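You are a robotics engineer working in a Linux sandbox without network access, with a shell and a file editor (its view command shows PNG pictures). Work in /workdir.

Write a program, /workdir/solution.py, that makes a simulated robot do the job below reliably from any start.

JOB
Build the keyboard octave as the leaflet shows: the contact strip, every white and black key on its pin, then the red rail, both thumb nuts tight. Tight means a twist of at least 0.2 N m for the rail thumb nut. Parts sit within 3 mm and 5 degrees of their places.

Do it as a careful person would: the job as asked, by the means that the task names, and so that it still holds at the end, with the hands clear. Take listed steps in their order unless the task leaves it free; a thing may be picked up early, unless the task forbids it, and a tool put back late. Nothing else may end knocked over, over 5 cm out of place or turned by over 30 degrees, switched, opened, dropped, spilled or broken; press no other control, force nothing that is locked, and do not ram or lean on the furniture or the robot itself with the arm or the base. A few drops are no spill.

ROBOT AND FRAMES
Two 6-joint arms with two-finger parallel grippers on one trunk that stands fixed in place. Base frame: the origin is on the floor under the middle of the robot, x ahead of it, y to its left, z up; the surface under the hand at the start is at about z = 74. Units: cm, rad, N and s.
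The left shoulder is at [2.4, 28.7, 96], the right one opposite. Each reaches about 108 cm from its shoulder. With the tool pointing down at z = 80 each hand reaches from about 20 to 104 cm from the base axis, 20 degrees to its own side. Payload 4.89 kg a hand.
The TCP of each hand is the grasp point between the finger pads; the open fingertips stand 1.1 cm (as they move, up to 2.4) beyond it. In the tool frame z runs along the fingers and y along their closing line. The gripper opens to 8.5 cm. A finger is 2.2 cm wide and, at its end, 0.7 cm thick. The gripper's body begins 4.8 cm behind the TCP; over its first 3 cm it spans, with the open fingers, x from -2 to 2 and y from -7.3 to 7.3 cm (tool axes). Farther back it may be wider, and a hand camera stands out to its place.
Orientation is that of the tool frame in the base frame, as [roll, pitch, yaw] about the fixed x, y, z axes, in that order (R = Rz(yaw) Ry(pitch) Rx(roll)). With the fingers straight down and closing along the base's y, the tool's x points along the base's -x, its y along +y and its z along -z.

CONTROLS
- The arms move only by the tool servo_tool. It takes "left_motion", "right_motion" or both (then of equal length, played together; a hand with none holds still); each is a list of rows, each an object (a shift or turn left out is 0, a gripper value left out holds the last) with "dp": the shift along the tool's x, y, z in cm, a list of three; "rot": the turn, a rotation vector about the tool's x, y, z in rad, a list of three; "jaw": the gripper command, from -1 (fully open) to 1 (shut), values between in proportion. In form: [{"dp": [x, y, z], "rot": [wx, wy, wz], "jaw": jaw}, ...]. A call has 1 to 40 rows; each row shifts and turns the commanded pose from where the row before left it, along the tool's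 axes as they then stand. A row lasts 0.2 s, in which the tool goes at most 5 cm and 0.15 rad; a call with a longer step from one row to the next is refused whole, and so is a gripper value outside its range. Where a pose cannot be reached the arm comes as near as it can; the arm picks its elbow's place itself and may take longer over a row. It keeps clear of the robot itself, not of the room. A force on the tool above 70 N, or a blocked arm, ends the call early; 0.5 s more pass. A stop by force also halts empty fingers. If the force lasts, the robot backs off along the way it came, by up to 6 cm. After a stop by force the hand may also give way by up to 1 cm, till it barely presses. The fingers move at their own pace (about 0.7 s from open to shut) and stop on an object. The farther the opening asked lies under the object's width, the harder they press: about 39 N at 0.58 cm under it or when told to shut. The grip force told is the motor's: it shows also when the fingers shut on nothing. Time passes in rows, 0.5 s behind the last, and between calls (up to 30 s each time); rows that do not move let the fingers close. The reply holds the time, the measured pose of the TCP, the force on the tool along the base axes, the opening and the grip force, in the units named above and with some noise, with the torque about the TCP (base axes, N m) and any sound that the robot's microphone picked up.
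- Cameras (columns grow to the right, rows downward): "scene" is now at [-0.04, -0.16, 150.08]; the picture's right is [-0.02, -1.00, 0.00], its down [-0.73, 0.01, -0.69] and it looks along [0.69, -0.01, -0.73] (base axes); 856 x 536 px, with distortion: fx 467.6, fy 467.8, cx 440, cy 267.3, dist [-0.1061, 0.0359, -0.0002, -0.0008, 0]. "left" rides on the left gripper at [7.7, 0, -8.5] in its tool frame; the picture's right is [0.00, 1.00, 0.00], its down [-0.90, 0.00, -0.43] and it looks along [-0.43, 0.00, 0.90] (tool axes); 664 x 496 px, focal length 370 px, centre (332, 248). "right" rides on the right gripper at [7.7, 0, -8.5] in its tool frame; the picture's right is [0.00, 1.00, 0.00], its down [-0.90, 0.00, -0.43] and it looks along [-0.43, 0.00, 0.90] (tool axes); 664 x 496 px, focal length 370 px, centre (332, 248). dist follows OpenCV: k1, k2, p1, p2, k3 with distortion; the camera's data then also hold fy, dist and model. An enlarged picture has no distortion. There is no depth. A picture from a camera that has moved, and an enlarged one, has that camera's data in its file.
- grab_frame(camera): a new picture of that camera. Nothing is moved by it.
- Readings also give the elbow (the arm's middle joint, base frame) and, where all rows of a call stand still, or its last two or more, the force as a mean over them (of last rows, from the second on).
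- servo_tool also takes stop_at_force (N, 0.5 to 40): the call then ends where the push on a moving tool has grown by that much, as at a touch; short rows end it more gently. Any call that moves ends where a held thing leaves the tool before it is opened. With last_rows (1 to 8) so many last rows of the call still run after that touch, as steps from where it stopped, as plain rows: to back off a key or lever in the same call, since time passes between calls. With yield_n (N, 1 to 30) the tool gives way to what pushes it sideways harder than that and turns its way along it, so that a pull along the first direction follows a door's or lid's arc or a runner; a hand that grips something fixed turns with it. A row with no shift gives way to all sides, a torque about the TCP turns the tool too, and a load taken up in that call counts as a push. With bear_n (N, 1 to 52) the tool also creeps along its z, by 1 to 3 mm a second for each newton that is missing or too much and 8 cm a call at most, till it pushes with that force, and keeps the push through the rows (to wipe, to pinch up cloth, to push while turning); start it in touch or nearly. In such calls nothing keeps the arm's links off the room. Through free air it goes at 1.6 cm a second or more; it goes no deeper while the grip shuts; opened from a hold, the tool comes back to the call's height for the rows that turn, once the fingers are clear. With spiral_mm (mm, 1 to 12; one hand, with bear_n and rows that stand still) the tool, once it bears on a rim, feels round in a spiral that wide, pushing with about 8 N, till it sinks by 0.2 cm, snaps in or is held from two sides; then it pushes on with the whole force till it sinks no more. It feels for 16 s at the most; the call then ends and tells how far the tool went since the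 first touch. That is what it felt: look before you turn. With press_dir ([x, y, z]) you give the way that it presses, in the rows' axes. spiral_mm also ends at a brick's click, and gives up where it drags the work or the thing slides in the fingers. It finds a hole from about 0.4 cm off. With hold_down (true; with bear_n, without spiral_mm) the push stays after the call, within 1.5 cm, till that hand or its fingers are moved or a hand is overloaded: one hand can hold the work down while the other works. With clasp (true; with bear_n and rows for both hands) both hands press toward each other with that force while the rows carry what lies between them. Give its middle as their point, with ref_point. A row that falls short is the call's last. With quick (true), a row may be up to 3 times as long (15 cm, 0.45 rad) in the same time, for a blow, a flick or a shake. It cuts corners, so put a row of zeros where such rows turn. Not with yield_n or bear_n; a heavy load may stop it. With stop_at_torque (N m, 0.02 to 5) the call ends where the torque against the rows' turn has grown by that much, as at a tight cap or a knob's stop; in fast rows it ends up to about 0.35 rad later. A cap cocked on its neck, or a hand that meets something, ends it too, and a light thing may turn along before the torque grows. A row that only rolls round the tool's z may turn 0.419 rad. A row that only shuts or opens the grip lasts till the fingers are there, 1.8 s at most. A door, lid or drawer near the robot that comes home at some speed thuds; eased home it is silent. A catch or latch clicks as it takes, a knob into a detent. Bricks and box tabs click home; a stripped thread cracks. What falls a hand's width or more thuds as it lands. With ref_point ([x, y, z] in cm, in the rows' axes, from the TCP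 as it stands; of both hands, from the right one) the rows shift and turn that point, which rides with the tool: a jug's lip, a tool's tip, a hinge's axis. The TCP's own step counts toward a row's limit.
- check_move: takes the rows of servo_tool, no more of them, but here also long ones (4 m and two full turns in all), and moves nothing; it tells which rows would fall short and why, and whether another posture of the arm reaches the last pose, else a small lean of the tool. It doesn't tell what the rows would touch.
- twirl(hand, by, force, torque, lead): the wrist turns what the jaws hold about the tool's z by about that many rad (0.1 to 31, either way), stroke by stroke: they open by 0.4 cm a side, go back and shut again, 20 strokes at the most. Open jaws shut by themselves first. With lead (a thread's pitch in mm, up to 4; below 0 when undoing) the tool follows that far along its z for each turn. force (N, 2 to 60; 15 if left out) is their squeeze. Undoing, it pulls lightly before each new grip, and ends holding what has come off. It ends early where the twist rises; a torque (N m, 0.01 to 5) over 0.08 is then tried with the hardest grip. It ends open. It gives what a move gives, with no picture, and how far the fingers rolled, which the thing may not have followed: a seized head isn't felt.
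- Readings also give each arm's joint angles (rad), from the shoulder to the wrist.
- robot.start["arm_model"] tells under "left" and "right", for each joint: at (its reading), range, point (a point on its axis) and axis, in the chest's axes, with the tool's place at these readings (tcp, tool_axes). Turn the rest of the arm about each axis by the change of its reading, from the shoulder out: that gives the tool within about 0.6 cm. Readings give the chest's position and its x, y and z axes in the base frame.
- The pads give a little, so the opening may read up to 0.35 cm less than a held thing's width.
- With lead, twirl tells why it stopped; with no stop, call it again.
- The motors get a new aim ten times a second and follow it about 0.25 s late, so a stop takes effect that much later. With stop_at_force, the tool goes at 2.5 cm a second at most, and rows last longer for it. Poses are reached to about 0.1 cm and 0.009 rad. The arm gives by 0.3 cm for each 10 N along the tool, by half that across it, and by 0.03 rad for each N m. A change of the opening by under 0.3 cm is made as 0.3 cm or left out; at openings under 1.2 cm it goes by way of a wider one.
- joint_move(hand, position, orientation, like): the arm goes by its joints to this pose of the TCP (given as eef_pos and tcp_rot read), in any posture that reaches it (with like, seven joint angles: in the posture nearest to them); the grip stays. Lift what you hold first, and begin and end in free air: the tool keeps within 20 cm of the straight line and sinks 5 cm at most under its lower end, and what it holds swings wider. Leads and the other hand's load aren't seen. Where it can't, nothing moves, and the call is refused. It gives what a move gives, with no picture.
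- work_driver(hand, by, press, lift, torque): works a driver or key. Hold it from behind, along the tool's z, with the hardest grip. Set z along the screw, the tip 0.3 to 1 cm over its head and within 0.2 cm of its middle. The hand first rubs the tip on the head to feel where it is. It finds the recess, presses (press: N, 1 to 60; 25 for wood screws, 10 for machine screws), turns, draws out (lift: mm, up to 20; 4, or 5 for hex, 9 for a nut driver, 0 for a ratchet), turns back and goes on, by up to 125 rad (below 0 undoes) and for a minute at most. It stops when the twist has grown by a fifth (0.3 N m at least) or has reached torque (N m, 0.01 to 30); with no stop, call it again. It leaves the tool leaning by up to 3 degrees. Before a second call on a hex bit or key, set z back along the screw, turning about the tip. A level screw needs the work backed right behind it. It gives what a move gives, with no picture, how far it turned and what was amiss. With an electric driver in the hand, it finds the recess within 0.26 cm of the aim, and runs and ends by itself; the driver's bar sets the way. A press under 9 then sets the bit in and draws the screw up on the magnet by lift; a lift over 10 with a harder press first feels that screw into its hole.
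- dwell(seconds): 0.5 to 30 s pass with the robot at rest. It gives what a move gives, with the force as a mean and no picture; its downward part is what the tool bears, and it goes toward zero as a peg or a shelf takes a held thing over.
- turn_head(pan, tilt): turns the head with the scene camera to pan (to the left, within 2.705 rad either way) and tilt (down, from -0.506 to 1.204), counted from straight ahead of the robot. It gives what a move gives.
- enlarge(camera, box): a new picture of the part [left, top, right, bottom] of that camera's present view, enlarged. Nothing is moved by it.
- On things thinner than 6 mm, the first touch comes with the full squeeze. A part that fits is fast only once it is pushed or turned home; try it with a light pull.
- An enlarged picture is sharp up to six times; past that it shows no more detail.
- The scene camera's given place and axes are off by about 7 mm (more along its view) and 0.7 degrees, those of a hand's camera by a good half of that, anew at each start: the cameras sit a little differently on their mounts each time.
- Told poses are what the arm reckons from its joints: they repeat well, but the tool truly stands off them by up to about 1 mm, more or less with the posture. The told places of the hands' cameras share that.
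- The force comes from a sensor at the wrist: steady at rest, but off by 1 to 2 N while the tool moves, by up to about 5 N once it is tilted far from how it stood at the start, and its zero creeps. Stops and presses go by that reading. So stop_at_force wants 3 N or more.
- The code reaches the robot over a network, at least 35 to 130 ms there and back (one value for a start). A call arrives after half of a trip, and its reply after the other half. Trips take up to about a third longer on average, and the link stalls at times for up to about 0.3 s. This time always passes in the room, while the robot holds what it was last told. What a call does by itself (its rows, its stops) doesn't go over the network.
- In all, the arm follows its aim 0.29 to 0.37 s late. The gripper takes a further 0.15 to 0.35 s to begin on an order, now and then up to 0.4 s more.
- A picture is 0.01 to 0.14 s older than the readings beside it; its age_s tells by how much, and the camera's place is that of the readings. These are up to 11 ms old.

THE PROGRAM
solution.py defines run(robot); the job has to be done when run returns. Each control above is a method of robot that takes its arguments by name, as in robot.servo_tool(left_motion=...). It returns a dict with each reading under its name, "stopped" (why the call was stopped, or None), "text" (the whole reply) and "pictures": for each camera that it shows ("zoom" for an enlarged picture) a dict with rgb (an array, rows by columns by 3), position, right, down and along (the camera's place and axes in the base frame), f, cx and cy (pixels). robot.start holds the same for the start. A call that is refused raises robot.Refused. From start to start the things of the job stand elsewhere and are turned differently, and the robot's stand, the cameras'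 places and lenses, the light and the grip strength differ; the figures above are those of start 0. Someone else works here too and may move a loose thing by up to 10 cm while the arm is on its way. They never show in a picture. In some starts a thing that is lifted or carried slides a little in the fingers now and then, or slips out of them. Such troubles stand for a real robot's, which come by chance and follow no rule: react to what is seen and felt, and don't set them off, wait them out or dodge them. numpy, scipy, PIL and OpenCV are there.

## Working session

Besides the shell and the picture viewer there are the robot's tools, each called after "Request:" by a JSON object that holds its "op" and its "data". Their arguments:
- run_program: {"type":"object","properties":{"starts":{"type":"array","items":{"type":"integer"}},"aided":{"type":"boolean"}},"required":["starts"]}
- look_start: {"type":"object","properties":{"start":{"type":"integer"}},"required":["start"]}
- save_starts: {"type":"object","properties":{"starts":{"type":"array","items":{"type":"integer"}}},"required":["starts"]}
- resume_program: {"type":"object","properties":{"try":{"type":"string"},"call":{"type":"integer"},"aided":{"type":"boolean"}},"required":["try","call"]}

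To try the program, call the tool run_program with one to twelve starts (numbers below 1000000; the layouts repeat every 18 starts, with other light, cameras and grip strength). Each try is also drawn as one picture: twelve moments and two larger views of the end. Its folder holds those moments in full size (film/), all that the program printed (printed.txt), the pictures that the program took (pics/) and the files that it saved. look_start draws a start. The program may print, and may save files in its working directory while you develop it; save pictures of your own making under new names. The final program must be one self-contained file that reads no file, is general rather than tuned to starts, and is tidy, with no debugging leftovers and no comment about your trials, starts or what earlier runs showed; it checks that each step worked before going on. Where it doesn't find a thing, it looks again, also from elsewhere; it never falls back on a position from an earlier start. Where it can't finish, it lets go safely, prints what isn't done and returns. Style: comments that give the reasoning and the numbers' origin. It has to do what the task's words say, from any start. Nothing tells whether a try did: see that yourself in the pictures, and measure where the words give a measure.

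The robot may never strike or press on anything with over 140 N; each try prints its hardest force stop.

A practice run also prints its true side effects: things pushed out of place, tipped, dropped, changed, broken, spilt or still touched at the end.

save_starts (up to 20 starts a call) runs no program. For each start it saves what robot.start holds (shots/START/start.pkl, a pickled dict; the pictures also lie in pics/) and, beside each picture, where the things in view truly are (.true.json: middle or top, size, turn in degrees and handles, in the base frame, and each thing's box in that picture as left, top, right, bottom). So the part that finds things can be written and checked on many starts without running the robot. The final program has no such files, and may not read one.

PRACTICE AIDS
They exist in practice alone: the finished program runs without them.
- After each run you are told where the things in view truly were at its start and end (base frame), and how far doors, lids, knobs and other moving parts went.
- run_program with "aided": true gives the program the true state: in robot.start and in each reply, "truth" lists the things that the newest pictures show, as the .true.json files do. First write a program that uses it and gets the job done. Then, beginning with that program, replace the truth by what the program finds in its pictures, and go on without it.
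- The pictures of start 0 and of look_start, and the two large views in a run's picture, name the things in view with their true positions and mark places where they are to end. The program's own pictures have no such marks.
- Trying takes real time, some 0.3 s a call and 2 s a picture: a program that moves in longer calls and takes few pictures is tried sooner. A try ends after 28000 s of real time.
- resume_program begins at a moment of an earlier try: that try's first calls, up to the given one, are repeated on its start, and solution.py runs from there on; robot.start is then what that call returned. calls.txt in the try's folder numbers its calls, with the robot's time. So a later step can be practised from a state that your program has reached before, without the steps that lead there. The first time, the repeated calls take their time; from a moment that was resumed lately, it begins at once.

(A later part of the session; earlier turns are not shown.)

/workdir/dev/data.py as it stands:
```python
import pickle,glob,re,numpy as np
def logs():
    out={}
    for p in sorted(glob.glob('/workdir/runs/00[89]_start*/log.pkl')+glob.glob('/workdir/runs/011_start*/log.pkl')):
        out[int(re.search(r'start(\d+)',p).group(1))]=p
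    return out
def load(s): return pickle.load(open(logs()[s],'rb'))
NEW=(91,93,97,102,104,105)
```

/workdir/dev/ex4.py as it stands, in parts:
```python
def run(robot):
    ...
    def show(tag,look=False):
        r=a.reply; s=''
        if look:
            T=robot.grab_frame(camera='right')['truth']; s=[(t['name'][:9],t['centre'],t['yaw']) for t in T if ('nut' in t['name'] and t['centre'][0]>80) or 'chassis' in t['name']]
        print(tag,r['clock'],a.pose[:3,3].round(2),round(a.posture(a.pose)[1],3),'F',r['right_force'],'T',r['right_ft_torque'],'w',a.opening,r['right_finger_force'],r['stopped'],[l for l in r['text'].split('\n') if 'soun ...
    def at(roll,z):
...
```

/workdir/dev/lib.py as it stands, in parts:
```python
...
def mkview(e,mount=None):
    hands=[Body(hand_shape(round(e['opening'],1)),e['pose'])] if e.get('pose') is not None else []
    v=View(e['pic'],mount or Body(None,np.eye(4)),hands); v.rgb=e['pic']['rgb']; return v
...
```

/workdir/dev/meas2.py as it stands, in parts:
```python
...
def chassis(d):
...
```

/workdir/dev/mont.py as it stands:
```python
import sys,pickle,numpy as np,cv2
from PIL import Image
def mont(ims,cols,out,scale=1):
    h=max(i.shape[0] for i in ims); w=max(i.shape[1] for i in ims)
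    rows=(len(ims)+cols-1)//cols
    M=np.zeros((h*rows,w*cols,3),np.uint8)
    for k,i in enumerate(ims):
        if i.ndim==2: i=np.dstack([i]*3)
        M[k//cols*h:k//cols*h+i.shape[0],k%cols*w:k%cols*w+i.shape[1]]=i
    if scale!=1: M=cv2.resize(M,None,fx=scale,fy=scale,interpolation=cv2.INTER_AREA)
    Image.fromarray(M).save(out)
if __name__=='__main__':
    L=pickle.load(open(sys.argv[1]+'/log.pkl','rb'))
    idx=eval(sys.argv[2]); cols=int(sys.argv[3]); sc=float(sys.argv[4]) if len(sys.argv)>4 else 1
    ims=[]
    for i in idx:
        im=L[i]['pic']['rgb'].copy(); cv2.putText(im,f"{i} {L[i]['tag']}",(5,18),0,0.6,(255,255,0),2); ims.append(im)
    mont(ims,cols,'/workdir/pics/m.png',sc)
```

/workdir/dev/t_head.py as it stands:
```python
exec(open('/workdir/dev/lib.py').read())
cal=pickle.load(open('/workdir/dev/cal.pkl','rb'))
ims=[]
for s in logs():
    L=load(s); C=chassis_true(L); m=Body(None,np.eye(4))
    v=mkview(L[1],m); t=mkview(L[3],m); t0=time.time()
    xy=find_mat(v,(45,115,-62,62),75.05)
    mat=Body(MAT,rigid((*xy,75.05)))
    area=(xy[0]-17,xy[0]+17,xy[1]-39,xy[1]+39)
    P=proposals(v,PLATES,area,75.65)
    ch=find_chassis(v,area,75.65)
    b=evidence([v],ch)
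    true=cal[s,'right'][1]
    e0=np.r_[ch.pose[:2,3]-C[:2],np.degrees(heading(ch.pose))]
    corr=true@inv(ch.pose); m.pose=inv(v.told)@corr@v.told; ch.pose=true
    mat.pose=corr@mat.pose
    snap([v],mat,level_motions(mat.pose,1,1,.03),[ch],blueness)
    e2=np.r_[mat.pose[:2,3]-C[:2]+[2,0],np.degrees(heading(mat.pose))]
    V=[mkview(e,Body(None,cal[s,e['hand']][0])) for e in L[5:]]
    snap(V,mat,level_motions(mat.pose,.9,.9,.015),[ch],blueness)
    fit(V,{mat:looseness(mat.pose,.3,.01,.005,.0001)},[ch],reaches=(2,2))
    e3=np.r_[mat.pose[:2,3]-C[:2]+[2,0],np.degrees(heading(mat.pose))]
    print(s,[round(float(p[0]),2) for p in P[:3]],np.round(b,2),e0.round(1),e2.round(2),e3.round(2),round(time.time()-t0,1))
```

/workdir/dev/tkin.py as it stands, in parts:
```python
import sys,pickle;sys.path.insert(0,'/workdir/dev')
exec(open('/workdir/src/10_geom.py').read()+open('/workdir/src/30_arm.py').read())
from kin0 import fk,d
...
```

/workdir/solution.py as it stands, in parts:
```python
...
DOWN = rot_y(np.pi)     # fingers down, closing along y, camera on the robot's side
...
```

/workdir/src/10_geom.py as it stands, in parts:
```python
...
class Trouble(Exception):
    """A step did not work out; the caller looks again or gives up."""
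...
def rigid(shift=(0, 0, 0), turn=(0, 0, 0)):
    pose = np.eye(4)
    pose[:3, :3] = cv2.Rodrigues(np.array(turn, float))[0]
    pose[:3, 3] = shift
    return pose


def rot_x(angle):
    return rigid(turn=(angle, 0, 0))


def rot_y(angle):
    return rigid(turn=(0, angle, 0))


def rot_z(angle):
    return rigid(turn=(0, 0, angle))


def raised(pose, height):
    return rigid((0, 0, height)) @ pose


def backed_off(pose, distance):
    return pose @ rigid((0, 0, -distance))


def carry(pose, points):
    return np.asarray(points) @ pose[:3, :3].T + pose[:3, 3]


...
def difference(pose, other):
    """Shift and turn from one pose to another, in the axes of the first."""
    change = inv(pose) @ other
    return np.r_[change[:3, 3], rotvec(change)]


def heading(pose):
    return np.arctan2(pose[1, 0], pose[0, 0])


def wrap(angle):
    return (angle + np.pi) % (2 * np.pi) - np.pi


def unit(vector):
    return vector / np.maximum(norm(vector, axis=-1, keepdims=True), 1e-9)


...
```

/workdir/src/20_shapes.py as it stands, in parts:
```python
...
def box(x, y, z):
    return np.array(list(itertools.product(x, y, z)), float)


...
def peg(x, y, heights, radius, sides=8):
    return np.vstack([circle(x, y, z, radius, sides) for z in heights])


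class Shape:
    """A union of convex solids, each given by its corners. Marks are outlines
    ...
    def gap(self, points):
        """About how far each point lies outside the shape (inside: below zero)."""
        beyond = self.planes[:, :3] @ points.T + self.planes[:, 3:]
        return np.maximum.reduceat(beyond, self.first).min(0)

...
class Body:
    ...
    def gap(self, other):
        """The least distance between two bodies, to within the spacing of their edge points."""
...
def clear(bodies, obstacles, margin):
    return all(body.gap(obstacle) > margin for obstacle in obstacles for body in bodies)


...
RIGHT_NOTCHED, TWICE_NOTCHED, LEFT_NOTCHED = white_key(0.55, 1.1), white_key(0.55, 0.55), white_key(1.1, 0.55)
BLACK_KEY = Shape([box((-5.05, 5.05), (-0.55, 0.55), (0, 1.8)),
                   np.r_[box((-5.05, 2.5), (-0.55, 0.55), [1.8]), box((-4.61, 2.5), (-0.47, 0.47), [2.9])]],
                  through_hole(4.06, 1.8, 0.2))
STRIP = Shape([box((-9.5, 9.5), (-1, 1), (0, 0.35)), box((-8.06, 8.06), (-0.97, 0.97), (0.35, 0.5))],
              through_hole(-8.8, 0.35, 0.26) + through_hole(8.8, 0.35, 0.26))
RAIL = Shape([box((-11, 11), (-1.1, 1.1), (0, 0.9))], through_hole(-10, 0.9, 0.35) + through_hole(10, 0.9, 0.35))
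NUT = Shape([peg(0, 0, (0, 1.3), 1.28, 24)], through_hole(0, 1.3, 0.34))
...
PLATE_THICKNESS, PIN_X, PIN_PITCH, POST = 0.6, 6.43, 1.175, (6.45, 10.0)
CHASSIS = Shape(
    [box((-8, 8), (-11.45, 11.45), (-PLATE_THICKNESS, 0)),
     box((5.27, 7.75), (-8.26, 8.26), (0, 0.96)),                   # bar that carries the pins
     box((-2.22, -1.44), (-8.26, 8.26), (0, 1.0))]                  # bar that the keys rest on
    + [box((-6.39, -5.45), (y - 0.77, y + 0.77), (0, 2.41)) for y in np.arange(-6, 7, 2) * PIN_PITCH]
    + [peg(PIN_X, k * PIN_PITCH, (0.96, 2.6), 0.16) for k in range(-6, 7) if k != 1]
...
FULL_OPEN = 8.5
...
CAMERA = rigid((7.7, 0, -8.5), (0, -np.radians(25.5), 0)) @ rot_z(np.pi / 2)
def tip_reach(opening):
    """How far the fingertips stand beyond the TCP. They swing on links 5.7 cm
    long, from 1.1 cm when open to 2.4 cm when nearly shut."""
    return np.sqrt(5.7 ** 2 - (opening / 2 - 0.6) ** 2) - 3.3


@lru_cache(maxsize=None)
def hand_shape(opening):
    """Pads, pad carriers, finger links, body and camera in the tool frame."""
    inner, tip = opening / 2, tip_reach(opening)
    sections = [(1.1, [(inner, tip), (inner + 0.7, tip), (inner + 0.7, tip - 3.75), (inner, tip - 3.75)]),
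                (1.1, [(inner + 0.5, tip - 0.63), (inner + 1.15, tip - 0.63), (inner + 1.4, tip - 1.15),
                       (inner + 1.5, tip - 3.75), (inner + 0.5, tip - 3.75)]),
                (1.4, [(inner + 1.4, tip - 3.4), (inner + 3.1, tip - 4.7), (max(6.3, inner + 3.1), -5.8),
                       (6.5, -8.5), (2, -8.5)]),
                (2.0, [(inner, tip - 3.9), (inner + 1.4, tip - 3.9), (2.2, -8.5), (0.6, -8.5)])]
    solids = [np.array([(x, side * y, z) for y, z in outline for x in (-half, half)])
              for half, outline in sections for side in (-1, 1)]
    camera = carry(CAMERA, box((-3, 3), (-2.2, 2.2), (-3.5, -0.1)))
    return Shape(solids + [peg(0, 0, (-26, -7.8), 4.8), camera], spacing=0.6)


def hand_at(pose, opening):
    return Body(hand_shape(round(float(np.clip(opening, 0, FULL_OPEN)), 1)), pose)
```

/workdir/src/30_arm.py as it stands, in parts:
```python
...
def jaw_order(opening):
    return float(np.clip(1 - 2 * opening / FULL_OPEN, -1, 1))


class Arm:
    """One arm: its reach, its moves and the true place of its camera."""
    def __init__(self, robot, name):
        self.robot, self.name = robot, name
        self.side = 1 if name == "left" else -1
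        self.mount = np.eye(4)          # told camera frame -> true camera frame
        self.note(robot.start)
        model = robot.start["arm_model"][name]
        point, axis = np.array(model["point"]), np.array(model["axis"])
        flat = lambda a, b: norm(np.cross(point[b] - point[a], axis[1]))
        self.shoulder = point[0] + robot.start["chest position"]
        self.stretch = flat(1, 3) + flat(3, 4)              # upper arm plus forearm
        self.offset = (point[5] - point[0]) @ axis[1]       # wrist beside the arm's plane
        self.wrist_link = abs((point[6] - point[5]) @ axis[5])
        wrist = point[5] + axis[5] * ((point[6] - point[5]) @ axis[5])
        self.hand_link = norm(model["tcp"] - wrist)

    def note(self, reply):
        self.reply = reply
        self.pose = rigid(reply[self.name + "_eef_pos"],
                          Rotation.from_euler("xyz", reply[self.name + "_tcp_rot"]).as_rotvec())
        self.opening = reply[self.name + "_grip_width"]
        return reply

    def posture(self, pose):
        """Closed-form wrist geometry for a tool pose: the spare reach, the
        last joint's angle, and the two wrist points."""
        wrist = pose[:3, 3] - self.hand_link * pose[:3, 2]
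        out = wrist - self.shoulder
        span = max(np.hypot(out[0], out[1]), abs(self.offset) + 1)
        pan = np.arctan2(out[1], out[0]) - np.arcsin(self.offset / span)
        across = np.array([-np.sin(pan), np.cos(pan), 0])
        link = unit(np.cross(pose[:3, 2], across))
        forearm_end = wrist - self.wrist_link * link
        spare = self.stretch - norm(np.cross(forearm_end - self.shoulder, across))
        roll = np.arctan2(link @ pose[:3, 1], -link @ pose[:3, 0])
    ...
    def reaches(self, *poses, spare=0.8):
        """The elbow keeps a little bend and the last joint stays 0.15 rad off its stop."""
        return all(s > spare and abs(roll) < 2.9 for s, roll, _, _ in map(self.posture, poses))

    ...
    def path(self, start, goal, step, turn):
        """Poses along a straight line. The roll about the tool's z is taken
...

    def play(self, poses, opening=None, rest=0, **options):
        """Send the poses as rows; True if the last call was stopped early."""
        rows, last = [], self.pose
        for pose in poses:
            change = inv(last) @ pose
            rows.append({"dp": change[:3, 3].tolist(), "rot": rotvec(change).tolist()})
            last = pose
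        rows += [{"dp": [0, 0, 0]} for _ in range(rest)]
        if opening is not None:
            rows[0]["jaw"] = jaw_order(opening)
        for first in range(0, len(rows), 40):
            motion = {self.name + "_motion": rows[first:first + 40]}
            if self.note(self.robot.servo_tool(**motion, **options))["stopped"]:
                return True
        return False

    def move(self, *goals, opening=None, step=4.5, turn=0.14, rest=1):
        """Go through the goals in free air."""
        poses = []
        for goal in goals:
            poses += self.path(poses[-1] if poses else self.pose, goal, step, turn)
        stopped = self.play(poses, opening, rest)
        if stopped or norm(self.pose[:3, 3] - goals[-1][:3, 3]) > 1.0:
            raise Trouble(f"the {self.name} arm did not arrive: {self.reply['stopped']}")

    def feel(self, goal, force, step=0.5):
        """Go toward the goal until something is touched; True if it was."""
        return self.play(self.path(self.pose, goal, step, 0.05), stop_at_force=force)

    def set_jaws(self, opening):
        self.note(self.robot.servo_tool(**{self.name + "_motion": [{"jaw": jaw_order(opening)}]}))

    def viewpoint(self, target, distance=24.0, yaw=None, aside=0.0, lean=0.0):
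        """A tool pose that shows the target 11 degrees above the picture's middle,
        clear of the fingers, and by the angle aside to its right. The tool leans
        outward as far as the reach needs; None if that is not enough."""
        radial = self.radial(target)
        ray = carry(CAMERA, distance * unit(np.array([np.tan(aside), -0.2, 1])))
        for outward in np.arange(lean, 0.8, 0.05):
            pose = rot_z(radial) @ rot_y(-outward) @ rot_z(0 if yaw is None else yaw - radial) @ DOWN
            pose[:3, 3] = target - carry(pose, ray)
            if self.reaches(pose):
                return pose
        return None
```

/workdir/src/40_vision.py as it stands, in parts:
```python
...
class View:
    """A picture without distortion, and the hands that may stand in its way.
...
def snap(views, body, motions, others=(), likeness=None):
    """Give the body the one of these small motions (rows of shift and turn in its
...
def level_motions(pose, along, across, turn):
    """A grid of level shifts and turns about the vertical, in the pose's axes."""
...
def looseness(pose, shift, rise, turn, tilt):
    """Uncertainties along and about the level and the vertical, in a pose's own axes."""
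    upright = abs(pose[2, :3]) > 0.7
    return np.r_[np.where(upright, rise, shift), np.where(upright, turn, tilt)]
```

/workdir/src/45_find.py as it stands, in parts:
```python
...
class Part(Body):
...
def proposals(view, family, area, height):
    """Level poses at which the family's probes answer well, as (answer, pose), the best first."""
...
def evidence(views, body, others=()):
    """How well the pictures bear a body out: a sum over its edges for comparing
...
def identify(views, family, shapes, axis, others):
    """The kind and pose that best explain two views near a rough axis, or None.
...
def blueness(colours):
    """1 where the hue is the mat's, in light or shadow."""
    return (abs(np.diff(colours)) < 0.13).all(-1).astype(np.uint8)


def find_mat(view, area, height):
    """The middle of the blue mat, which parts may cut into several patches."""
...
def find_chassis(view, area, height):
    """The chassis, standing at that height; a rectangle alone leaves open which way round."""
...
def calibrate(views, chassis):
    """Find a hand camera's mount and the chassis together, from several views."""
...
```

```bash
cd /workdir; python - <<'E'
p='src/20_shapes.py'; s=open(p).read()
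s=s.replace("def hand_shape(opening):","def hand_shape(opening, with_camera):")
s=s.replace('''    camera = carry(CAMERA, box((-3, 3), (-2.2, 2.2), (-3.5, -0.1)))
    return Shape(solids + [peg(0, 0, (-26, -7.8), 4.8), camera], spacing=0.6)''','''    camera = carry(CAMERA, box((-3, 3), (-2.2, 2.2), (-3.5, 0.3)))
    return Shape(solids + [peg(0, 0, (-26, -7.8), 4.8)] + [camera] * with_camera, spacing=0.6)''')
s=s.replace('''def hand_at(pose, opening):
    return Body(hand_shape(round(float(np.clip(opening, 0, FULL_OPEN)), 1)), pose)''','''def hand_at(pose, opening, with_camera=True):
    return Body(hand_shape(round(float(np.clip(opening, 0, FULL_OPEN)), 1), with_camera), pose)''')
open(p,'w').write(s)
p='dev/lib.py'; s=open(p).read()
s=s.replace("Body(hand_shape(round(e['opening'],1)),e['pose'])","hand_at(e['pose'],e['opening'],False)")
open(p,'w').write(s)

p='src/30_arm.py'; s=open(p).read()
s=s.replace('''        self.mount = np.eye(4)          # told camera frame -> true camera frame
''','''        self.mount = Body(None, np.eye(4))      # the true camera frame within the told one
        self.load, self.held = None, None       # the part in the fingers, and its pose in the tool frame
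        self.home = rigid((43, 47 * self.side, 100)) @ DOWN     # out of the head's and the other arm's way
''')
s=s.replace('''        self.opening = reply[self.name + "_grip_width"]
        return reply
''','''        self.opening = reply[self.name + "_grip_width"]
        if self.load:
            self.load.pose = self.pose @ self.held
        return reply

    def bodies(self, pose, opening):
        """The hand at a pose, and what it holds."""
        return [hand_at(pose, opening)] + ([Body(self.load.shape, pose @ self.held)] if self.load else [])

    def look(self):
        picture = self.note(self.robot.grab_frame(camera=self.name))["pictures"][self.name]
        # The opening of a firm grip reads a little less than it is.
        return View(picture, self.mount, [hand_at(self.pose, self.opening + 0.05, with_camera=False)])
''')
s=s.replace('''    def move(self, *goals, opening=None, step=4.5, turn=0.14, rest=1):
        """Go through the goals in free air."""
        poses = []
        for goal in goals:
            poses += self.path(poses[-1] if poses else self.pose, goal, step, turn)
''','''    def move(self, *goals, opening=None, step=4.5, turn=0.14, rest=1):
        """Go through the goals in free air, with a still row at each so as not to cut the corner."""
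        poses = []
        for goal in goals:
            poses += poses[-1:] + self.path(poses[-1] if poses else self.pose, goal, step, turn)
''')
s=s.replace('''    def feel(self, goal, force, step=0.5):
        """Go toward the goal until something is touched; True if it was."""
        return self.play(self.path(self.pose, goal, step, 0.05), stop_at_force=force)
''','''    def feel(self, goal, force, step):
        """Go toward the goal until something is touched; True if it was. A stop comes
        about a row late, and each mm of that adds 3 N: so the step sets how gentle it is."""
        return self.play(self.path(self.pose, goal, step, 0.05), stop_at_force=force)
''')
a=s.index('    def viewpoint')
s=s[:a]+'''    def viewpoints(self, target, distance, yaw, aside=0.0, lean=0.0):
        """Tool poses in reach that show the target 11 degrees above the picture's middle, clear
        of the fingers, and by the angle aside to its right; the least outward lean comes first."""
        radial = self.radial(target)
        ray = carry(CAMERA, distance * unit(np.array([np.tan(aside), -0.2, 1])))
        for outward in np.arange(lean, 0.8, 0.05):
            pose = rot_z(radial) @ rot_y(-outward) @ rot_z(yaw - radial) @ DOWN
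            pose[:3, 3] = target - carry(pose, ray)
            if self.reaches(pose):
                yield pose
'''
open(p,'w').write(s)
E
cat > src/50_bench.py <<'E'
# ----------------------------------------------------------------------------
# The bench: what lies where, and where each part belongs.
# ----------------------------------------------------------------------------

TABLE_Z = 74.0                  # as stated for the surface under the hands
BOARD_THICKNESS = 1.05
# These four are in the frame of the mat, which covers all but a rim of a wooden board.
MAT = Shape([box((-16.6, 16.6), (-38.6, 38.6), (-0.05, 0))], spacing=1.0)
BOARD = Shape([box((-17, 17), (-39, 39), (-BOARD_THICKNESS, 0))], spacing=0.5)
TABLE = Shape([box((-60, 60), (-90, 90), (-20, -BOARD_THICKNESS))], spacing=200)
BACKDROP = Shape([box((27.5, 60), (-60, 25), (-BOARD_THICKNESS, 28))], spacing=200)     # kept free for the leaflet


@dataclass(eq=False)
class Seat:
    """A part's place in the chassis' frame. entry is how far above it the part
    meets the tips of its pins, drop how much of that it may slide down by itself."""
    name: str
    family: Family
    shape: Shape
    pose: np.ndarray
    entry: float
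    drop: float


def key_seat(name, family, shape, pin, hole):
    return Seat(name, family, shape, rigid((PIN_X - hole, pin * PIN_PITCH, 1.0)), 1.8, 1.1)


# The leaflet's order. As on any keyboard C and F are notched on the right, E and B on the left.
SEATS = ([Seat("contact strip", STRIPS, STRIP, rigid((1.69, 0, 0), (0, 0, np.pi / 2)), 1.55, 0.7)]
         + [key_seat("white key " + note, WHITES, WHITES.shapes[kind], 6 - 2 * i, 6.5)
            for i, (note, kind) in enumerate(zip("CDEFGAB", (0, 1, 2, 0, 1, 1, 2)))]
         + [key_seat(f"black key {note} sharp", BLACKS, BLACK_KEY, pin, 4.06)
            for note, pin in zip("CDFGA", (5, 3, -1, -3, -5))]
         + [Seat("rail", RAILS, RAIL, rigid((POST[0], 0, 2.85), (0, 0, np.pi / 2)), 2.25, 1.0)]
         # A nut slides onto its stud until 0.6 above the rail, where the thread begins.
         + [Seat(side + " thumb nut", NUTS, NUT, rigid((POST[0], sign * POST[1], 3.75)), 1.35, 0.9)
            for side, sign in (("left", 1), ("right", -1))])
STEPS = (STRIPS, WHITES, BLACKS, RAILS, NUTS)


class Bench:
    def __init__(self, chassis, mat):
        self.chassis, self.mat = chassis, mat
        self.loose, self.filled = [], []        # parts that lie about, and seats that are done

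    def in_seat(self, seat):
        return Body(seat.shape, self.chassis.pose @ seat.pose)

    def open_seats(self, family):
        return [seat for seat in SEATS if seat.family is family and seat not in self.filled]

    def missing(self, family):
        return len(self.open_seats(family)) - sum(part.family is family for part in self.loose)

    def assembly(self):
        return [self.chassis, *map(self.in_seat, self.filled)]

    def things(self, without=None):
        return [Body(BOARD, self.mat.pose), *self.assembly(), *(part for part in self.loose if part is not without)]

    def obstacles(self, without=None):
        return [Body(TABLE, self.mat.pose), Body(BACKDROP, self.mat.pose), *self.things(without)]

    def area(self):
        """Where parts may lie: the board, and the table within 14 cm of it up to the leaflet."""
        x, y = self.mat.pose[:2, 3]
        return x - 31, x + 27, y - 53, y + 53

    def explains(self, view, point, bodies):
        """Whether the line of sight through a point passes close by one of the bodies."""
        ray = view.pose[:3, 3] - point
        points = point + np.outer(np.arange(-2, 2.1, 0.25), ray / ray[2])
        return any(body.shape.gap(carry(inv(body.pose), points)).min() < 0.4 for body in bodies)

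    def lay(self, part):
        """The surface under a part tells its height and tilt more exactly than two views do."""
        axis, square = part.axis, part.quarter * np.pi / 2
        pitch = np.arcsin(axis[2, 0])
        part.pose = (axis @ rot_y(pitch if abs(pitch) < 0.03 else 0)
                     @ rot_x(square if abs(part.roll - square) < 0.15 else part.roll) @ rigid(-part.shape.middle))
        points = carry(inv(self.mat.pose) @ part.pose, part.shape.hull)
        on_board = (abs(points[:, :2]) < BOARD.corners.max(0)[:2] - 0.2).all(1)
        sunk = (-BOARD_THICKNESS * ~on_board - points[:, 2]).max()
        if part.family in (STRIPS, RAILS) and sunk < -0.6:
            sunk += BOARD_THICKNESS         # these two are laid out on sticks as thick as the board
        if abs(sunk) < 0.5:
            part.pose = raised(part.pose, sunk)


E
cat > src/55_grips.py <<'E'
# ----------------------------------------------------------------------------
# Grips. All that a shape allows are listed once, the plainest first; a plan is
# the first of them that is in reach and clear of everything, at both ends.
# ----------------------------------------------------------------------------

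APPROACH = 5.0      # the hand comes in straight from this far, after a last look


@dataclass(eq=False)
class Grip:
    pose: np.ndarray    # of the tool in the part's frame, with the fingers shut on it
    width: float
    cost: float


@lru_cache(maxsize=None)
def grips(family, shape, quarter):
    """Ways to hold a shape from above while the given face is up. Leaning about the
    closing line keeps the pads flat on the part, and gains reach: 6 cm at 15 degrees."""
    lying = rot_x(quarter * np.pi / 2) @ rigid(-shape.middle)
    points = carry(lying, Shape(shape.solids, spacing=0.1).points)
    aims = [(rigid((station, 0, 0)) @ rot_z(spin), 0.3 * rank) for rank, station in enumerate(family.stations)
            for spin in np.arange(0, 6.2, 2 * np.pi / max(family.symmetry, 2))]
    if family is BLACKS and quarter % 2:
        # Close behind the board no finger fits beside such a key, but its raised part fits the jaws lengthwise.
        aims += [(rigid((-1, -quarter * out, 0)) @ rot_z(spin), 3 + out)
                 for out in np.arange(1.2, 2.8, 0.1) for spin in (np.pi / 2, -np.pi / 2)]
    found = []
    for (aim, cost), lean, deeper in itertools.product(aims, np.arange(-4, 5) * 0.15, (0, 0.2, -0.15)):
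        tool = aim @ rot_y(lean) @ DOWN
        x, y, z = carry(inv(tool), points).T
        if (abs(x) < 0.9).any():
            tip = z[abs(x) < 1.1].min() + (family.depth + deeper) / np.cos(lean)
            # The width has to be the same if the pads land 0.2 farther either way.
            sure, maybe = (y[(abs(x) < half) & (z < tip - 0.1)] for half in (0.9, 1.3))
            if len(sure) and np.ptp(maybe) - 0.25 < np.ptp(sure) < FULL_OPEN - 0.7:
                width = np.ptp(sure)
                pose = inv(lying) @ tool @ rigid((0, sure.min() + width / 2, tip - tip_reach(width)))
                found.append(Grip(pose, width, cost + 4 * abs(lean) + 4 * abs(deeper)))
    return sorted(found, key=lambda grip: grip.cost)


@dataclass(eq=False)
class Pick:
    """A grip on a lying part. With a slant the hand comes in a little askew,
    and the part, being light, rolls square to the pads as they shut."""
    arm: Arm
    part: Part
    grip: Grip
    slant: float
    play: float         # between each open pad and the part

    @property
    def opening(self):
        return min(self.grip.width + 2 * self.play, FULL_OPEN)

    @property
    def pose(self):
        pads = rigid((0, 0, tip_reach(self.grip.width) - 0.3))
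        return self.part.pose @ self.grip.pose @ pads @ rot_x(self.slant) @ inv(pads)

    def reachable(self):
        pose = self.pose
        return self.arm.reaches(pose) and self.arm.reaches(backed_off(pose, APPROACH), raised(pose, 3), spare=0.3)

    def clear_of(self, obstacles):
        """The fingers need more room while they go down than where they only close."""
        hands = [hand_at(self.pose, self.opening), hand_at(self.pose, self.grip.width)]
        return clear(hands, obstacles, 0.08) and clear([hand_at(backed_off(self.pose, 0.3), self.opening)],
                                                       [self.part, *obstacles], 0.2)


def picks(arms, part):
    """The picks that are in reach, the plainest first."""
    options = []
    for arm, grip in itertools.product(arms, grips(part.family, part.shape, part.quarter)):
        far = norm(part.middle - arm.shoulder) / 30
        options += [(grip.cost + far + 8 * abs(slant) + (play < 0.5), Pick(arm, part, grip, slant, play))
                    for slant in (0, 0.12, -0.12, 0.24, -0.24) for play in (0.6, 0.35)]
    return (pick for _, pick in sorted(options, key=lambda option: option[0]) if pick.reachable())


RELEASE = 0.25      # each pad opens this far in the seat, where the next key is close by


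def release_height(bench, seat, tool, width):
    """The lowest height above its seat at which the fingers can let go of a part, or None."""
    for height in np.arange(0, seat.drop + 0.01, 0.1):
        hands = [hand_at(raised(tool, height), width + 2 * play) for play in (0, RELEASE)]
        if clear(hands, bench.obstacles(), 0.07):
            return height
    return None


def seating(bench, arm, grip, seat):
    """The way round (a pose in the chassis' frame) in which a part so held can go in, or None."""
    options = []
    for turn in np.arange(seat.family.symmetry) * 2 * np.pi / seat.family.symmetry:
        tool = bench.chassis.pose @ seat.pose @ rot_z(turn) @ grip.pose
        # From the robot's side the camera looks along a key to its hole, and sees the chassis beyond.
        # Nor is a white key pressed home at its head, which overhangs the bar.
        sees_hole = tool[0, 0] < 0.3 and grip.pose[0, 3] > -4 or seat.family is RAILS
        if sees_hole and arm.reaches(tool, raised(tool, seat.entry + 2.5)):
            options.append((tool[0, 0], turn, tool))
    for _, turn, tool in sorted(options, key=lambda option: option[0]):
        if release_height(bench, seat, tool, grip.width) is not None:
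            return seat.pose @ rot_z(turn)
    return None


def direct_plan(bench, arms, part):
    """A pick, a seat and the way round for a part that can go straight in, or None."""
    if part.quarter:
        return None
    seats = [seat for seat in bench.open_seats(part.family) if seat.shape is part.shape]
    seats.sort(key=lambda seat: norm(bench.in_seat(seat).middle - part.middle))
    obstacles, ways = bench.obstacles(part), lru_cache(maxsize=None)(seating)
    for pick in picks(arms, part):
        seat = next((seat for seat in seats if ways(bench, pick.arm, pick.grip, seat) is not None), None)
        if seat and pick.clear_of(obstacles):
            return pick, seat, ways(bench, pick.arm, pick.grip, seat)
    return None


E
cat > dev/mkworld.py <<'E'
# identified worlds from the recorded true starts, for planner tests
exec(open('/workdir/dev/lib.py').read())
import json
W={}
for d in sorted(glob.glob('/workdir/shots/*')):
    s=int(d.split('/')[-1]); S=pickle.load(open(d+'/start.pkl','rb'))
    T=json.load(open(glob.glob(d+'/pics/*scene*.true.json')[0]))
    print(s,s%18,type(T),str(T)[:400]); break
print(sorted(int(d.split('/')[-1]) for d in glob.glob('/workdir/shots/*')))
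E
python dev/mkworld.py; python dev/t_head.py | grep -E "^(104|105|51) "
```

```text
0 0 <class 'dict'> {'time_s': 0.0, 'things': [{'name': 'contact strip', 'centre': [85.0, 24.5, 76.6], 'size': [19.0, 2.0, 0.9], 'yaw': -90.0, 'tilt': 0, 'foot_top_z': [76.1, 77.0], 'box': [291, 222, 370, 229]}, {'name': 'red hinge rail', 'centre': [91.0, 24.5, 76.5], 'size': [22.0, 2.2, 0.9], 'yaw': -90.0, 'tilt': 0, 'foot_top_z': [76.1, 77.0], 'box': [289, 205, 378, 214]}, {'name': 'right notched white key', 'centr
[0, 1, 2, 3, 4, 5, 6, 7, 8, 9, 10, 11, 12, 13, 14, 15, 16, 17]
51 [1.0, 0.67, 0.59] [449.84   0.94] [-1.7 -0.6  0.8] [-0.05 -0.76  0.61] [-0.02  0.21 -0.01] 1.0
104 [0.98, 0.66, 0.6] [600.87   0.98] [ 0.4 -0.4 -0.2] [-0.16 -0.06  0.11] [-0.12 -0.03 -0.07] 1.2
105 [0.93, 0.61, 0.56] [402.82   0.92] [ 1.8 -0.  -0. ] [-0.76 -0.96  0.36] [-0.17 -0.17  0.01] 1.1
```

```bash
cd /workdir; python - <<'E'
p='src/30_arm.py'; s=open(p).read()
a=s.index('    def play(self'); b=s.index('    def set_jaws')
s=s[:a]+'''    def route(self, goals, step, turn):
        """Poses through the goals, with a still row at each so as not to cut the corner."""
        poses = []
        for goal in goals:
            if not poses or not np.allclose(goal, poses[-1]):
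                poses += poses[-1:] + self.path(poses[-1] if poses else self.pose, goal, step, turn)
        return poses

    def play(self, poses, opening=None, rest=0, **options):
        """Send the poses as rows; True if a call was stopped early."""
        rows, last = [], self.pose
        for pose in poses:
            change = difference(last, pose)
            rows.append({"dp": change[:3].tolist(), "rot": change[3:].tolist()})
            last = pose
        rows += [{"dp": [0, 0, 0]} for _ in range(rest)]
        if opening is not None:
            rows[0]["jaw"] = jaw_order(opening)
        for first in range(0, len(rows), 40):
            try:
                self.note(self.robot.servo_tool(**{self.name + "_motion": rows[first:first + 40]}, **options))
            except self.robot.Refused as refusal:
                raise Trouble(f"a move was refused: {refusal}") from refusal
            if self.reply["stopped"]:
                return True
        return False

    def move(self, *goals, opening=None, step=4.5, turn=0.14, rest=1):
        """Go through the goals in free air."""
        stopped = self.play(self.route(goals, step, turn), opening, rest)
        if stopped or norm(self.pose[:3, 3] - goals[-1][:3, 3]) > 1.0:
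            raise Trouble(f"the {self.name} arm did not arrive: {self.reply['stopped']}")

    def feel(self, *goals, force, step):
        """Go through the goals until something is touched; True if it was. A stop comes
        about a row late, and each mm of that adds 3 N: so the step sets how gentle it is."""
        return self.play(self.route(goals, step, 0.05), stop_at_force=force)

'''+s[b:]
open(p,'w').write(s)
p='src/55_grips.py'; s=open(p).read()
s=s.replace('''    width: float
    cost: float
''','''    width: float
    quarter: int        # which face of the part the hand comes from
    cost: float
''').replace("Grip(pose, width, cost +","Grip(pose, width, quarter, cost +")
s+='''def free_spots(bench, overview, part, quarter):
    """Poses of a part on bare mat with room for the fingers, the handiest first:
    near the front, where both arms reach, and pointing the way it will go in."""
    lying = rot_x(quarter * np.pi / 2) @ rigid(-part.shape.middle)
    lying = raised(lying, -carry(lying, part.shape.corners)[:, 2].min())
    grid = box(np.arange(-12, 13, 2), np.arange(-34, 35, 2), np.arange(-3, 5) * np.pi / 4)
    cost = np.hypot(grid[:, 0] + 9, (grid[:, 1] + bench.mat.pose[1, 3]) / 2) / 6 + abs(grid[:, 2])
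    room = box(np.linspace(-1, 1, 21) * (part.shape.radius + 0.5), np.linspace(-2.6, 2.6, 9), [0])
    things = [thing for thing in bench.things(part) if thing.shape is not BOARD]
    for x, y, yaw in grid[cost.argsort()]:
        spot = bench.mat.pose @ rigid((x, y, 0), (0, 0, yaw))
        if (blueness(overview.colours(overview.project(carry(spot, room)[None]))).mean() > 0.93
                and clear([Body(part.shape, spot @ lying)], things, 2.0)):
            yield spot @ lying


def put_down_plan(bench, overview, arms, arm, part, grip):
    """Where a part so held can be laid, such that the next step with it will work; or None."""
    obstacles = bench.obstacles(part)
    for spot in itertools.islice(free_spots(bench, overview, part, grip.quarter), 300):
        tool = spot @ grip.pose
        if (arm.reaches(tool, backed_off(tool, APPROACH))
                and clear([hand_at(tool, grip.width), hand_at(tool, grip.width + 1)], obstacles, 0.03)
                and (grip.quarter or direct_plan(bench, arms, Part(part.shape, spot, part.family)))):
            return spot
    return None


def handover_plan(bench, overview, arms, part):
    """For a key on its side or back: a pick, the other hand's grip a quarter turn nearer
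    its top, and a pose low over the mat where both hands lean 45 degrees to their own side."""
    quarter = part.quarter - np.sign(part.quarter)
    seconds = [grip for grip in grips(part.family, part.shape, quarter) if grip.cost < 1.5]
    obstacles = bench.obstacles(part)
    for pick in picks(arms, part):
        giver, taker = sorted(arms, key=lambda arm: arm is not pick.arm)
        hand = hand_at(pick.grip.pose, pick.grip.width + 1.2)
        if pick.grip.width > 3 or not pick.clear_of(obstacles):
            continue
        for second in (grip for grip in seconds if hand.gap(hand_at(grip.pose, grip.width + 1.2)) > 1.5):
            for spot in itertools.islice(free_spots(bench, overview, part, quarter), 40):
                pose = raised(spot, 4.5) @ rot_x((part.quarter - quarter) * np.pi / 4)
                tools = pose @ pick.grip.pose, pose @ second.pose
                if all(tool[1, 2] * arm.side < -0.5 and arm.reaches(tool, backed_off(tool, APPROACH))
                       and clear([hand_at(tool, 4)], obstacles, 1.2) for arm, tool in zip((giver, taker), tools)):
                    return pick, Pick(taker, part, second, 0, 0.6), pose
    return None


def stroke_plan(bench, arms, seat):
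    """The arm, grip and range of headings that turn a nut fastest. A hand that
    has to lean to get there circles about the stud, in shorter and slower strokes."""
    options = []
    for arm, grip in itertools.product(arms, grips(NUTS, NUT, 0)):
        lean, nut = np.arcsin(grip.pose[0, 2]), bench.in_seat(seat)
        if grip.pose[1, 1] > 0.99 and lean > -0.01 and np.isclose(grip.cost, 4 * lean):
            middle, half = arm.radial(nut.middle), 0.0
            while half < 2.6 and arm.reaches(*(raised(nut.pose, 0.7) @ rot_z(middle + side * (half + 0.1)) @ grip.pose
                                               for side in (-1, 1))):
                half += 0.1
            turn = 0.14 if lean > 0.01 else 0.3     # per row; only a pure roll may go faster
            # Each stroke also costs about 4 s for opening and shutting.
            options.append((half / (4 * half * 0.2 / turn + 4), arm, grip, middle + half, middle - half, turn))
    speed, *plan = max(options, key=lambda option: option[0])
    if speed == 0:
        raise Trouble(f"the {seat.name} is out of reach")
    return plan


'''
open(p,'w').write(s)
E
cat > src/60_job.py <<'E'
# ----------------------------------------------------------------------------
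# The job
# ----------------------------------------------------------------------------

TIGHT = 0.3         # N m; half as much again as asked, and under the 0.4 at which the pads ride off a nut
PITCH = 0.1         # of the studs' thread
# Where to try next when a part lands on its pins: the camera is least sure along x.
NUDGES = ((0, 0), (0.15, 0), (-0.15, 0), (0, 0.08), (0, -0.08), (0.3, 0), (-0.3, 0))


class Job:
    def __init__(self, robot):
        self.robot = robot
        self.arms = [Arm(robot, "left"), Arm(robot, "right")]
        self.head = Body(None, np.eye(4))       # the head camera's mount
        self.bench = self.overview = None
        self.doubted = []                       # (family, pose) of parts to look at again
        self.grip = None                        # on the part that is being carried

    # ------------------------------------------------------------------ moving

    def park(self, arm):
        if norm(difference(arm.pose, arm.home)) > 1:
            self.go(arm, arm.home, None if arm.load else 0)

    def travel(self, arm, goal, opening=None):
        """Only one hand is over the bench, unless the other holds something out."""
        for other in self.arms:
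            if other is not arm and not other.load:
                self.park(other)
        self.go(arm, goal, opening)

    def go(self, arm, goal, opening):
        """Up, across and down: as low as passes clear, so that what slips out does not fall far."""
        obstacles = self.bench.obstacles() if self.bench else []
        obstacles += [body for other in self.arms if other is not arm
                      for body in other.bodies(other.pose, other.opening)]
        for back, top in itertools.product((0, 12), TABLE_Z + np.array([0, 9, 10.5, 12, 14, 17, 22, 28])):
            # Rising a little toward the robot keeps a stretched arm in reach.
            first, last = (rigid(max(top - pose[2, 3], 0) * np.array([-0.2, 0, 1])) @ pose for pose in (arm.pose, goal))
            way = [first, rigid((-back, 0, 0)) @ first, rigid((-back, 0, 0)) @ last, last]
            poses = [pose for a, b in zip(way, way[1:]) for pose in arm.path(a, b, 2, 0.15)]
            if all(clear(arm.bodies(pose, max(arm.opening, opening or 0)), obstacles, 1.1) for pose in poses):
                break
        else:
            raise Trouble(f"the {arm.name} arm finds no clear way")
        goals = [pose for pose in way if not np.allclose(pose, arm.pose)]
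        arm.move(*goals, goal, opening=opening, step=3 if arm.load else 4.5)

    # ----------------------------------------------------------------- looking

    def head_view(self, area):
        """An enlarged head picture of an area of the table, with both hands out of the way."""
        for arm in self.arms:
            self.park(arm)
        whole = View(self.robot.grab_frame(camera="scene")["pictures"]["scene"], self.head)
        pixels = whole.project(box(area[:2], area[2:], (TABLE_Z, TABLE_Z + 6))).clip(0, whole.size)
        reply = self.robot.enlarge(camera="scene", box=[int(n) for n in np.r_[pixels.min(0), pixels.max(0)]])
        self.overview = View(reply["pictures"]["zoom"], self.head, [hand_at(arm.pose, 0) for arm in self.arms])
        return self.overview

    def hand_view(self, arm, target, distance, yaw, asides=(0,), lean=0.0):
        """A hand picture of the target, from the first of these angles aside that has room."""
        obstacles = self.bench.obstacles()
        for aside in asides:
            for pose in arm.viewpoints(target, distance, yaw, aside, lean):
                if clear([hand_at(pose, 0)], obstacles, 1.5):
                    self.travel(arm, pose, 0)
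                    return arm.look()
        return None

    def find_bench(self):
        """Find the mat and the chassis, and true up all three cameras on the chassis."""
        within_reach, top = (45, 115, -62, 62), TABLE_Z + BOARD_THICKNESS
        for pan, tilt in ((0, 0.76), (0.35, 0.85), (-0.35, 0.85), (0, 0.6)):
            self.robot.turn_head(pan=pan, tilt=tilt)
            try:
                view = self.head_view(within_reach)
                x, y = find_mat(view, within_reach, top)
                chassis = find_chassis(view, (x - 17, x + 17, y - 39, y + 39), top + PLATE_THICKNESS)
                self.bench = Bench(chassis, Body(MAT, rigid((x, y, top), (0, 0, heading(chassis.pose)))))
                seen = chassis.pose
                for arm in self.arms:
                    angles = ((0, 0.35, 0), (0, -0.35, 0), (-1.1 * arm.side, 0, 0), (0.5 * arm.side, 0, 0.4))
                    views = [self.hand_view(arm, seen[:3, 3], 29, yaw, [aside], lean) for yaw, aside, lean in angles]
                    calibrate([view for view in views if view], chassis)
            except Trouble as trouble:
                print("Looking again:", trouble)
                continue
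            # What the head saw moves with the chassis.
            correction, mat = chassis.pose @ inv(seen), self.bench.mat
            self.head.pose = inv(view.told) @ correction @ view.pose
            mat.pose = correction @ mat.pose
            snap([view], mat, level_motions(mat.pose, 1, 1, 0.03), [chassis], blueness)
            return
        raise Trouble("the chassis was not found")

    def nearest_arm(self, point):
        return min(self.arms, key=lambda arm: norm(point - arm.shoulder))

    def inspect(self, family, spot):
        """Look at a spot from both sides, and put the part that lies there on the map."""
        bench, arm, views, seen = self.bench, self.nearest_arm(spot[:3, 3]), [], []
        radial = arm.radial(spot[:3, 3])
        yaw = radial if family is NUTS else radial + wrap(2 * (heading(spot) - radial)) / 2
        for side in (arm.side, -arm.side):
            x, y, z = target = spot[:3, 3]
            view = self.hand_view(arm, target, 21 + 0.7 * family.shapes[0].radius, yaw, side * np.array([0.42, 0.25, 0.1]))
            found = [pose for _, pose in (proposals(view, family, (x - 15, x + 15, y - 15, y + 15), z) if view else [])
                     if norm(pose[:3, 3] - target) < 6 and not bench.explains(view, pose[:3, 3], bench.loose)]
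            if not found:
                return []
            spot = min(found, key=lambda pose: norm(pose[:3, 3] - target))
            views.append(view), seen.append(spot)
        turn = heading(seen[0]) + wrap(2 * (heading(seen[1]) - heading(seen[0]))) / 4
        axis = rigid((seen[0][:3, 3] + seen[1][:3, 3]) / 2, (0, 0, turn))
        shapes = [shape for shape in family.shapes if any(seat.shape is shape for seat in bench.open_seats(family))]
        others = [thing for thing in bench.things() if thing.gap(Body(shapes[0], axis)) < 4]
        part = identify(views, family, shapes, axis, others)
        if part and all(norm(part.middle - thing.middle) > 1 for thing in bench.things()):
            bench.lay(part)
            bench.loose.append(part)
        return views

    def sweep(self):
        """Hand pictures from straight above that cover the whole bench."""
        x, y, z = self.bench.mat.pose[:3, 3]
        targets = [np.array([x + ahead, y + aside, z]) for aside in (36, 12, -12, -36) for ahead in (-14, 11)]
        views = [self.hand_view(self.nearest_arm(target), target, 38, 0) for target in targets]
        return [view for view in views if view]

    def survey(self, family):
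        """Search until the family is complete: where a part was last, then with the head, then with the hands."""
        bench, spots, close_views = self.bench, [], []
        while self.doubted:
            self.inspect(*self.doubted.pop())
        for look in (lambda: [self.head_view(bench.area())], list, self.sweep, list, list):
            if bench.missing(family) <= 0:
                break
            for view, kind in itertools.product(look(), STEPS):
                if bench.missing(kind) > 0:
                    spots += [(answer, kind, pose, view)
                              for answer, pose in proposals(view, kind, bench.area(), TABLE_Z + 2.3)]
            chosen = []
            for _, kind, pose, view in sorted(spots, key=lambda spot: -spot[0]):
                rivals = [other[:3, 3] for same, other in chosen if same is kind]
                if (len(rivals) < bench.missing(kind) and all(norm(pose[:3, 3] - other) > 2 for other in rivals)
                        and not bench.explains(view, pose[:3, 3], bench.assembly() + bench.loose)):
                    chosen.append((kind, pose))
            for kind, pose in sorted(chosen, key=lambda spot: spot[1][1, 3]):
                close_views += self.inspect(kind, pose)
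                spots = [spot for spot in spots if spot[1] is not kind or norm(spot[2][:3, 3] - pose[:3, 3]) > 2]
        if len(close_views) > 20:       # enough of them show the board's edge, which keys lie close to
            snap(close_views, bench.mat, level_motions(bench.mat.pose, 0.9, 0.9, 0.015), bench.loose, blueness)
            fit(close_views, {bench.mat: looseness(bench.mat.pose, 0.3, 0.01, 0.005, 1e-4)}, bench.loose, (2, 2))

    # ---------------------------------------------------------------- handling

    def doubt(self, part):
        if part in self.bench.loose:
            self.bench.loose.remove(part)
        self.doubted.append((part.family, rigid((*part.middle[:2], TABLE_Z + 2.3), (0, 0, heading(part.pose)))))

    def take(self, pick):
        """Make sure that the part is still where it was, and grip it."""
        arm, part, face = pick.arm, pick.part, rot_x(pick.grip.quarter * np.pi / 2)
        self.travel(arm, backed_off(pick.pose, APPROACH), pick.opening)
        others = self.bench.things(part) + [hand_at(other.pose, other.opening) for other in self.arms if other.load]
        view, expected = arm.look(), part.middle
        snap([view], part, level_motions(face, 1.5, 0.5, 0.04), others)
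        fit([view], {part: looseness(face, 0.5, 0.01, 0.05, 0.003)}, others, (4, 3, 2, 2))
        pose = pick.pose
        try:
            if evidence([view], part, others)[1] < 0.55 or norm(part.middle - expected) > 0.8:
                raise Trouble(f"a {part.family.name} is not where it was")
            arm.feel(backed_off(pose, 2.5), pose, force=5, step=0.4)
            if norm(arm.pose[:3, 3] - pose[:3, 3]) > 0.3:
                raise Trouble(f"something is in the way of a {part.family.name}")
            arm.set_jaws(0)
            if not -0.4 < arm.opening - pick.grip.width < 0.25:     # the pads give by up to 0.35
                raise Trouble(f"the fingers missed a {part.family.name}")
        except Trouble:
            if part in self.bench.loose:
                self.doubt(part)
            raise
        if part in self.bench.loose:
            self.bench.loose.remove(part)
        arm.load, arm.held, self.grip = part, inv(pick.grip.pose), pick.grip

    def pick_up(self, pick):
        self.take(pick)
        pick.arm.move(raised(pick.arm.pose, 3), step=1, rest=0)

    def let_go(self, arm, play):
        arm.load = None
        arm.set_jaws(self.grip.width + 2 * play)

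    def put_down(self, arm):
        """Lay the held part on a free spot of the mat."""
        part = arm.load
        spot = put_down_plan(self.bench, self.overview, self.arms, arm, part, self.grip)
        if spot is None:
            raise Trouble(f"there is no room to lay a {part.family.name} down")
        self.travel(arm, raised(spot, 3) @ inv(arm.held))
        self.measure_load(arm)
        arm.feel(raised(spot, 1.5) @ inv(arm.held), raised(spot, -0.2) @ inv(arm.held), force=4, step=0.2)
        self.let_go(arm, 0.5)
        self.doubt(part)
        arm.move(backed_off(arm.pose, APPROACH), step=1.5, rest=0)

    def turn_over(self, first, second, pose):
        """Pass a key from one hand to the other, which holds it a quarter turn nearer upright."""
        giver = first.arm
        self.pick_up(first)
        self.travel(giver, pose @ inv(giver.held))
        self.measure_load(giver)
        self.take(second)
        giver.load = None
        giver.set_jaws(first.grip.width + 1.2)
        giver.move(backed_off(giver.pose, APPROACH + 2), step=1.5, rest=0)
        self.put_down(second.arm)

    def prepare(self, parts):
        """None of these parts can go straight in: turn one upright, or lay it somewhere handier."""
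        view = self.head_view(self.bench.area())
        for part in parts:
            plan = part.quarter and handover_plan(self.bench, view, self.arms, part)
            if plan:
                return self.turn_over(*plan)
            obstacles = self.bench.obstacles(part)
            for pick in itertools.islice((pick for pick in picks(self.arms, part) if pick.clear_of(obstacles)), 20):
                if put_down_plan(self.bench, view, self.arms, pick.arm, part, pick.grip) is not None:
                    self.pick_up(pick)
                    return self.put_down(pick.arm)
        for part in parts:
            self.doubt(part)
        raise Trouble("no part can be gripped as it lies")

    # -------------------------------------------------------------- assembling

    def measure_load(self, arm):
        """See how the part sits in the fingers. The pads fix it across, but it may slide or tip between them."""
        view, part = arm.look(), arm.load
        in_tool = Body(part.shape, part.pose)
        slid = Body(part.shape, part.pose)
        across = abs(arm.held[1, :3]) > 0.7
        motions = box(np.linspace(-1.2, 1.2, 13), np.linspace(-0.9, 0.9, 13), np.linspace(-0.25, 0.25, 21))
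        motions = np.c_[motions[:, :2] @ arm.held[[0, 2], :3], motions[:, 2:] * arm.held[1, :3]]
        snap([view], slid, motions)
        fit([view], {slid: np.r_[np.where(across, 0.1, 0.5), np.where(across, 0.1, 0.01)]})
        upright = abs(part.pose[2, :3]) > 0.7
        fit([view], {in_tool: np.r_[np.where(upright, 0.01, 0.2), np.where(across, 0.002, 0.01)]})
        merits = [evidence([view], body) for body in (in_tool, slid)]
        best = int(merits[1][0] > 1.15 * merits[0][0] + 10)
        if merits[best][1] < 0.5:
            raise Trouble(f"the {part.family.name} in the hand does not look right")
        part.pose = (in_tool, slid)[best].pose
        arm.held = inv(arm.pose) @ part.pose
        return view

    def insert(self, arm, seat, place):
        """Lower the held part onto its pins, until it is down or the fingers have no more room."""
        bench, chassis = self.bench, self.bench.chassis

        def tool(height, nudge=(0, 0)):
            return chassis.pose @ rigid((*nudge, height)) @ place @ inv(arm.held)

        self.travel(arm, tool(seat.entry + 2))
        for nudge in (None, *NUDGES):
            # One picture shows both the part and the chassis, so most of the camera's error cancels.
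            view = self.measure_load(arm)
            fit([view], {chassis: looseness(chassis.pose, 0.2, 0.005, 0.005, 1e-4)}, [arm.load, *bench.assembly()[1:]])
            lowest = release_height(bench, seat, tool(0), self.grip.width)
            if lowest is None or not arm.reaches(tool(0), spare=0.3):
                raise Trouble(f"the {seat.name} has slid too far in the fingers")
            if nudge:
                arm.feel(tool(seat.entry + 0.3, nudge), tool(lowest, nudge), force=5, step=0.13)
                if arm.load.middle[2] - bench.in_seat(seat).middle[2] < min(lowest + 0.4, seat.drop) + 0.1 or (
                        seat.family is NUTS and arm.load.middle[2] - bench.in_seat(seat).middle[2] < seat.drop):
                    return tool(0)
            arm.move(tool(seat.entry + 0.5), step=1)
        raise Trouble(f"the {seat.name} does not go onto its pins")

    def press_home(self, arm, seat, tool):
        """Touch the part's top with shut fingers: that pushes it down and tells whether it is down."""
        arm.move(raised(tool, seat.family.depth + 2), step=1.5, rest=0)
        arm.set_jaws(0)
        touched = arm.feel(raised(tool, seat.family.depth - 0.6), force=5, step=0.2)
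        height = hand_at(arm.pose, 0).gap(self.bench.in_seat(seat))
        arm.move(raised(arm.pose, 3), step=1.5, rest=0)
        return touched and -0.3 < height < (0.6 if seat.family is STRIPS else 0.2)

    def twist(self, arm, axis):
        """The torque about a vertical axis, as the mean of a few readings."""
        torques = []
        for _ in range(3):
            reply = arm.note(self.robot.dwell(seconds=0.5))
            lever = (arm.pose[:3, 3] - axis) / 100
            torques.append(reply[arm.name + "_ft_torque"][2] + np.cross(lever, reply[arm.name + "_force"])[2])
        return np.mean(torques)

    def screw_down(self, seat):
        """Run the nut down in strokes with a light grip, then tighten it slowly with a firm one."""
        arm, grip, start, end, turn = stroke_plan(self.bench, self.arms, seat)
        nut, wide = self.bench.in_seat(seat), grip.width + 1

        def sweep(first, last, sink=0.0):
            parts = np.linspace(0, 1, int(abs(last - first) / turn) + 2)[1:]
            return [raised(nut.pose, sink * (1 - part)) @ rot_z(first + part * (last - first)) @ grip.pose
                    for part in parts]

        def now():
            """The hand's heading about the stud; it never is half a turn from the middle of its range."""
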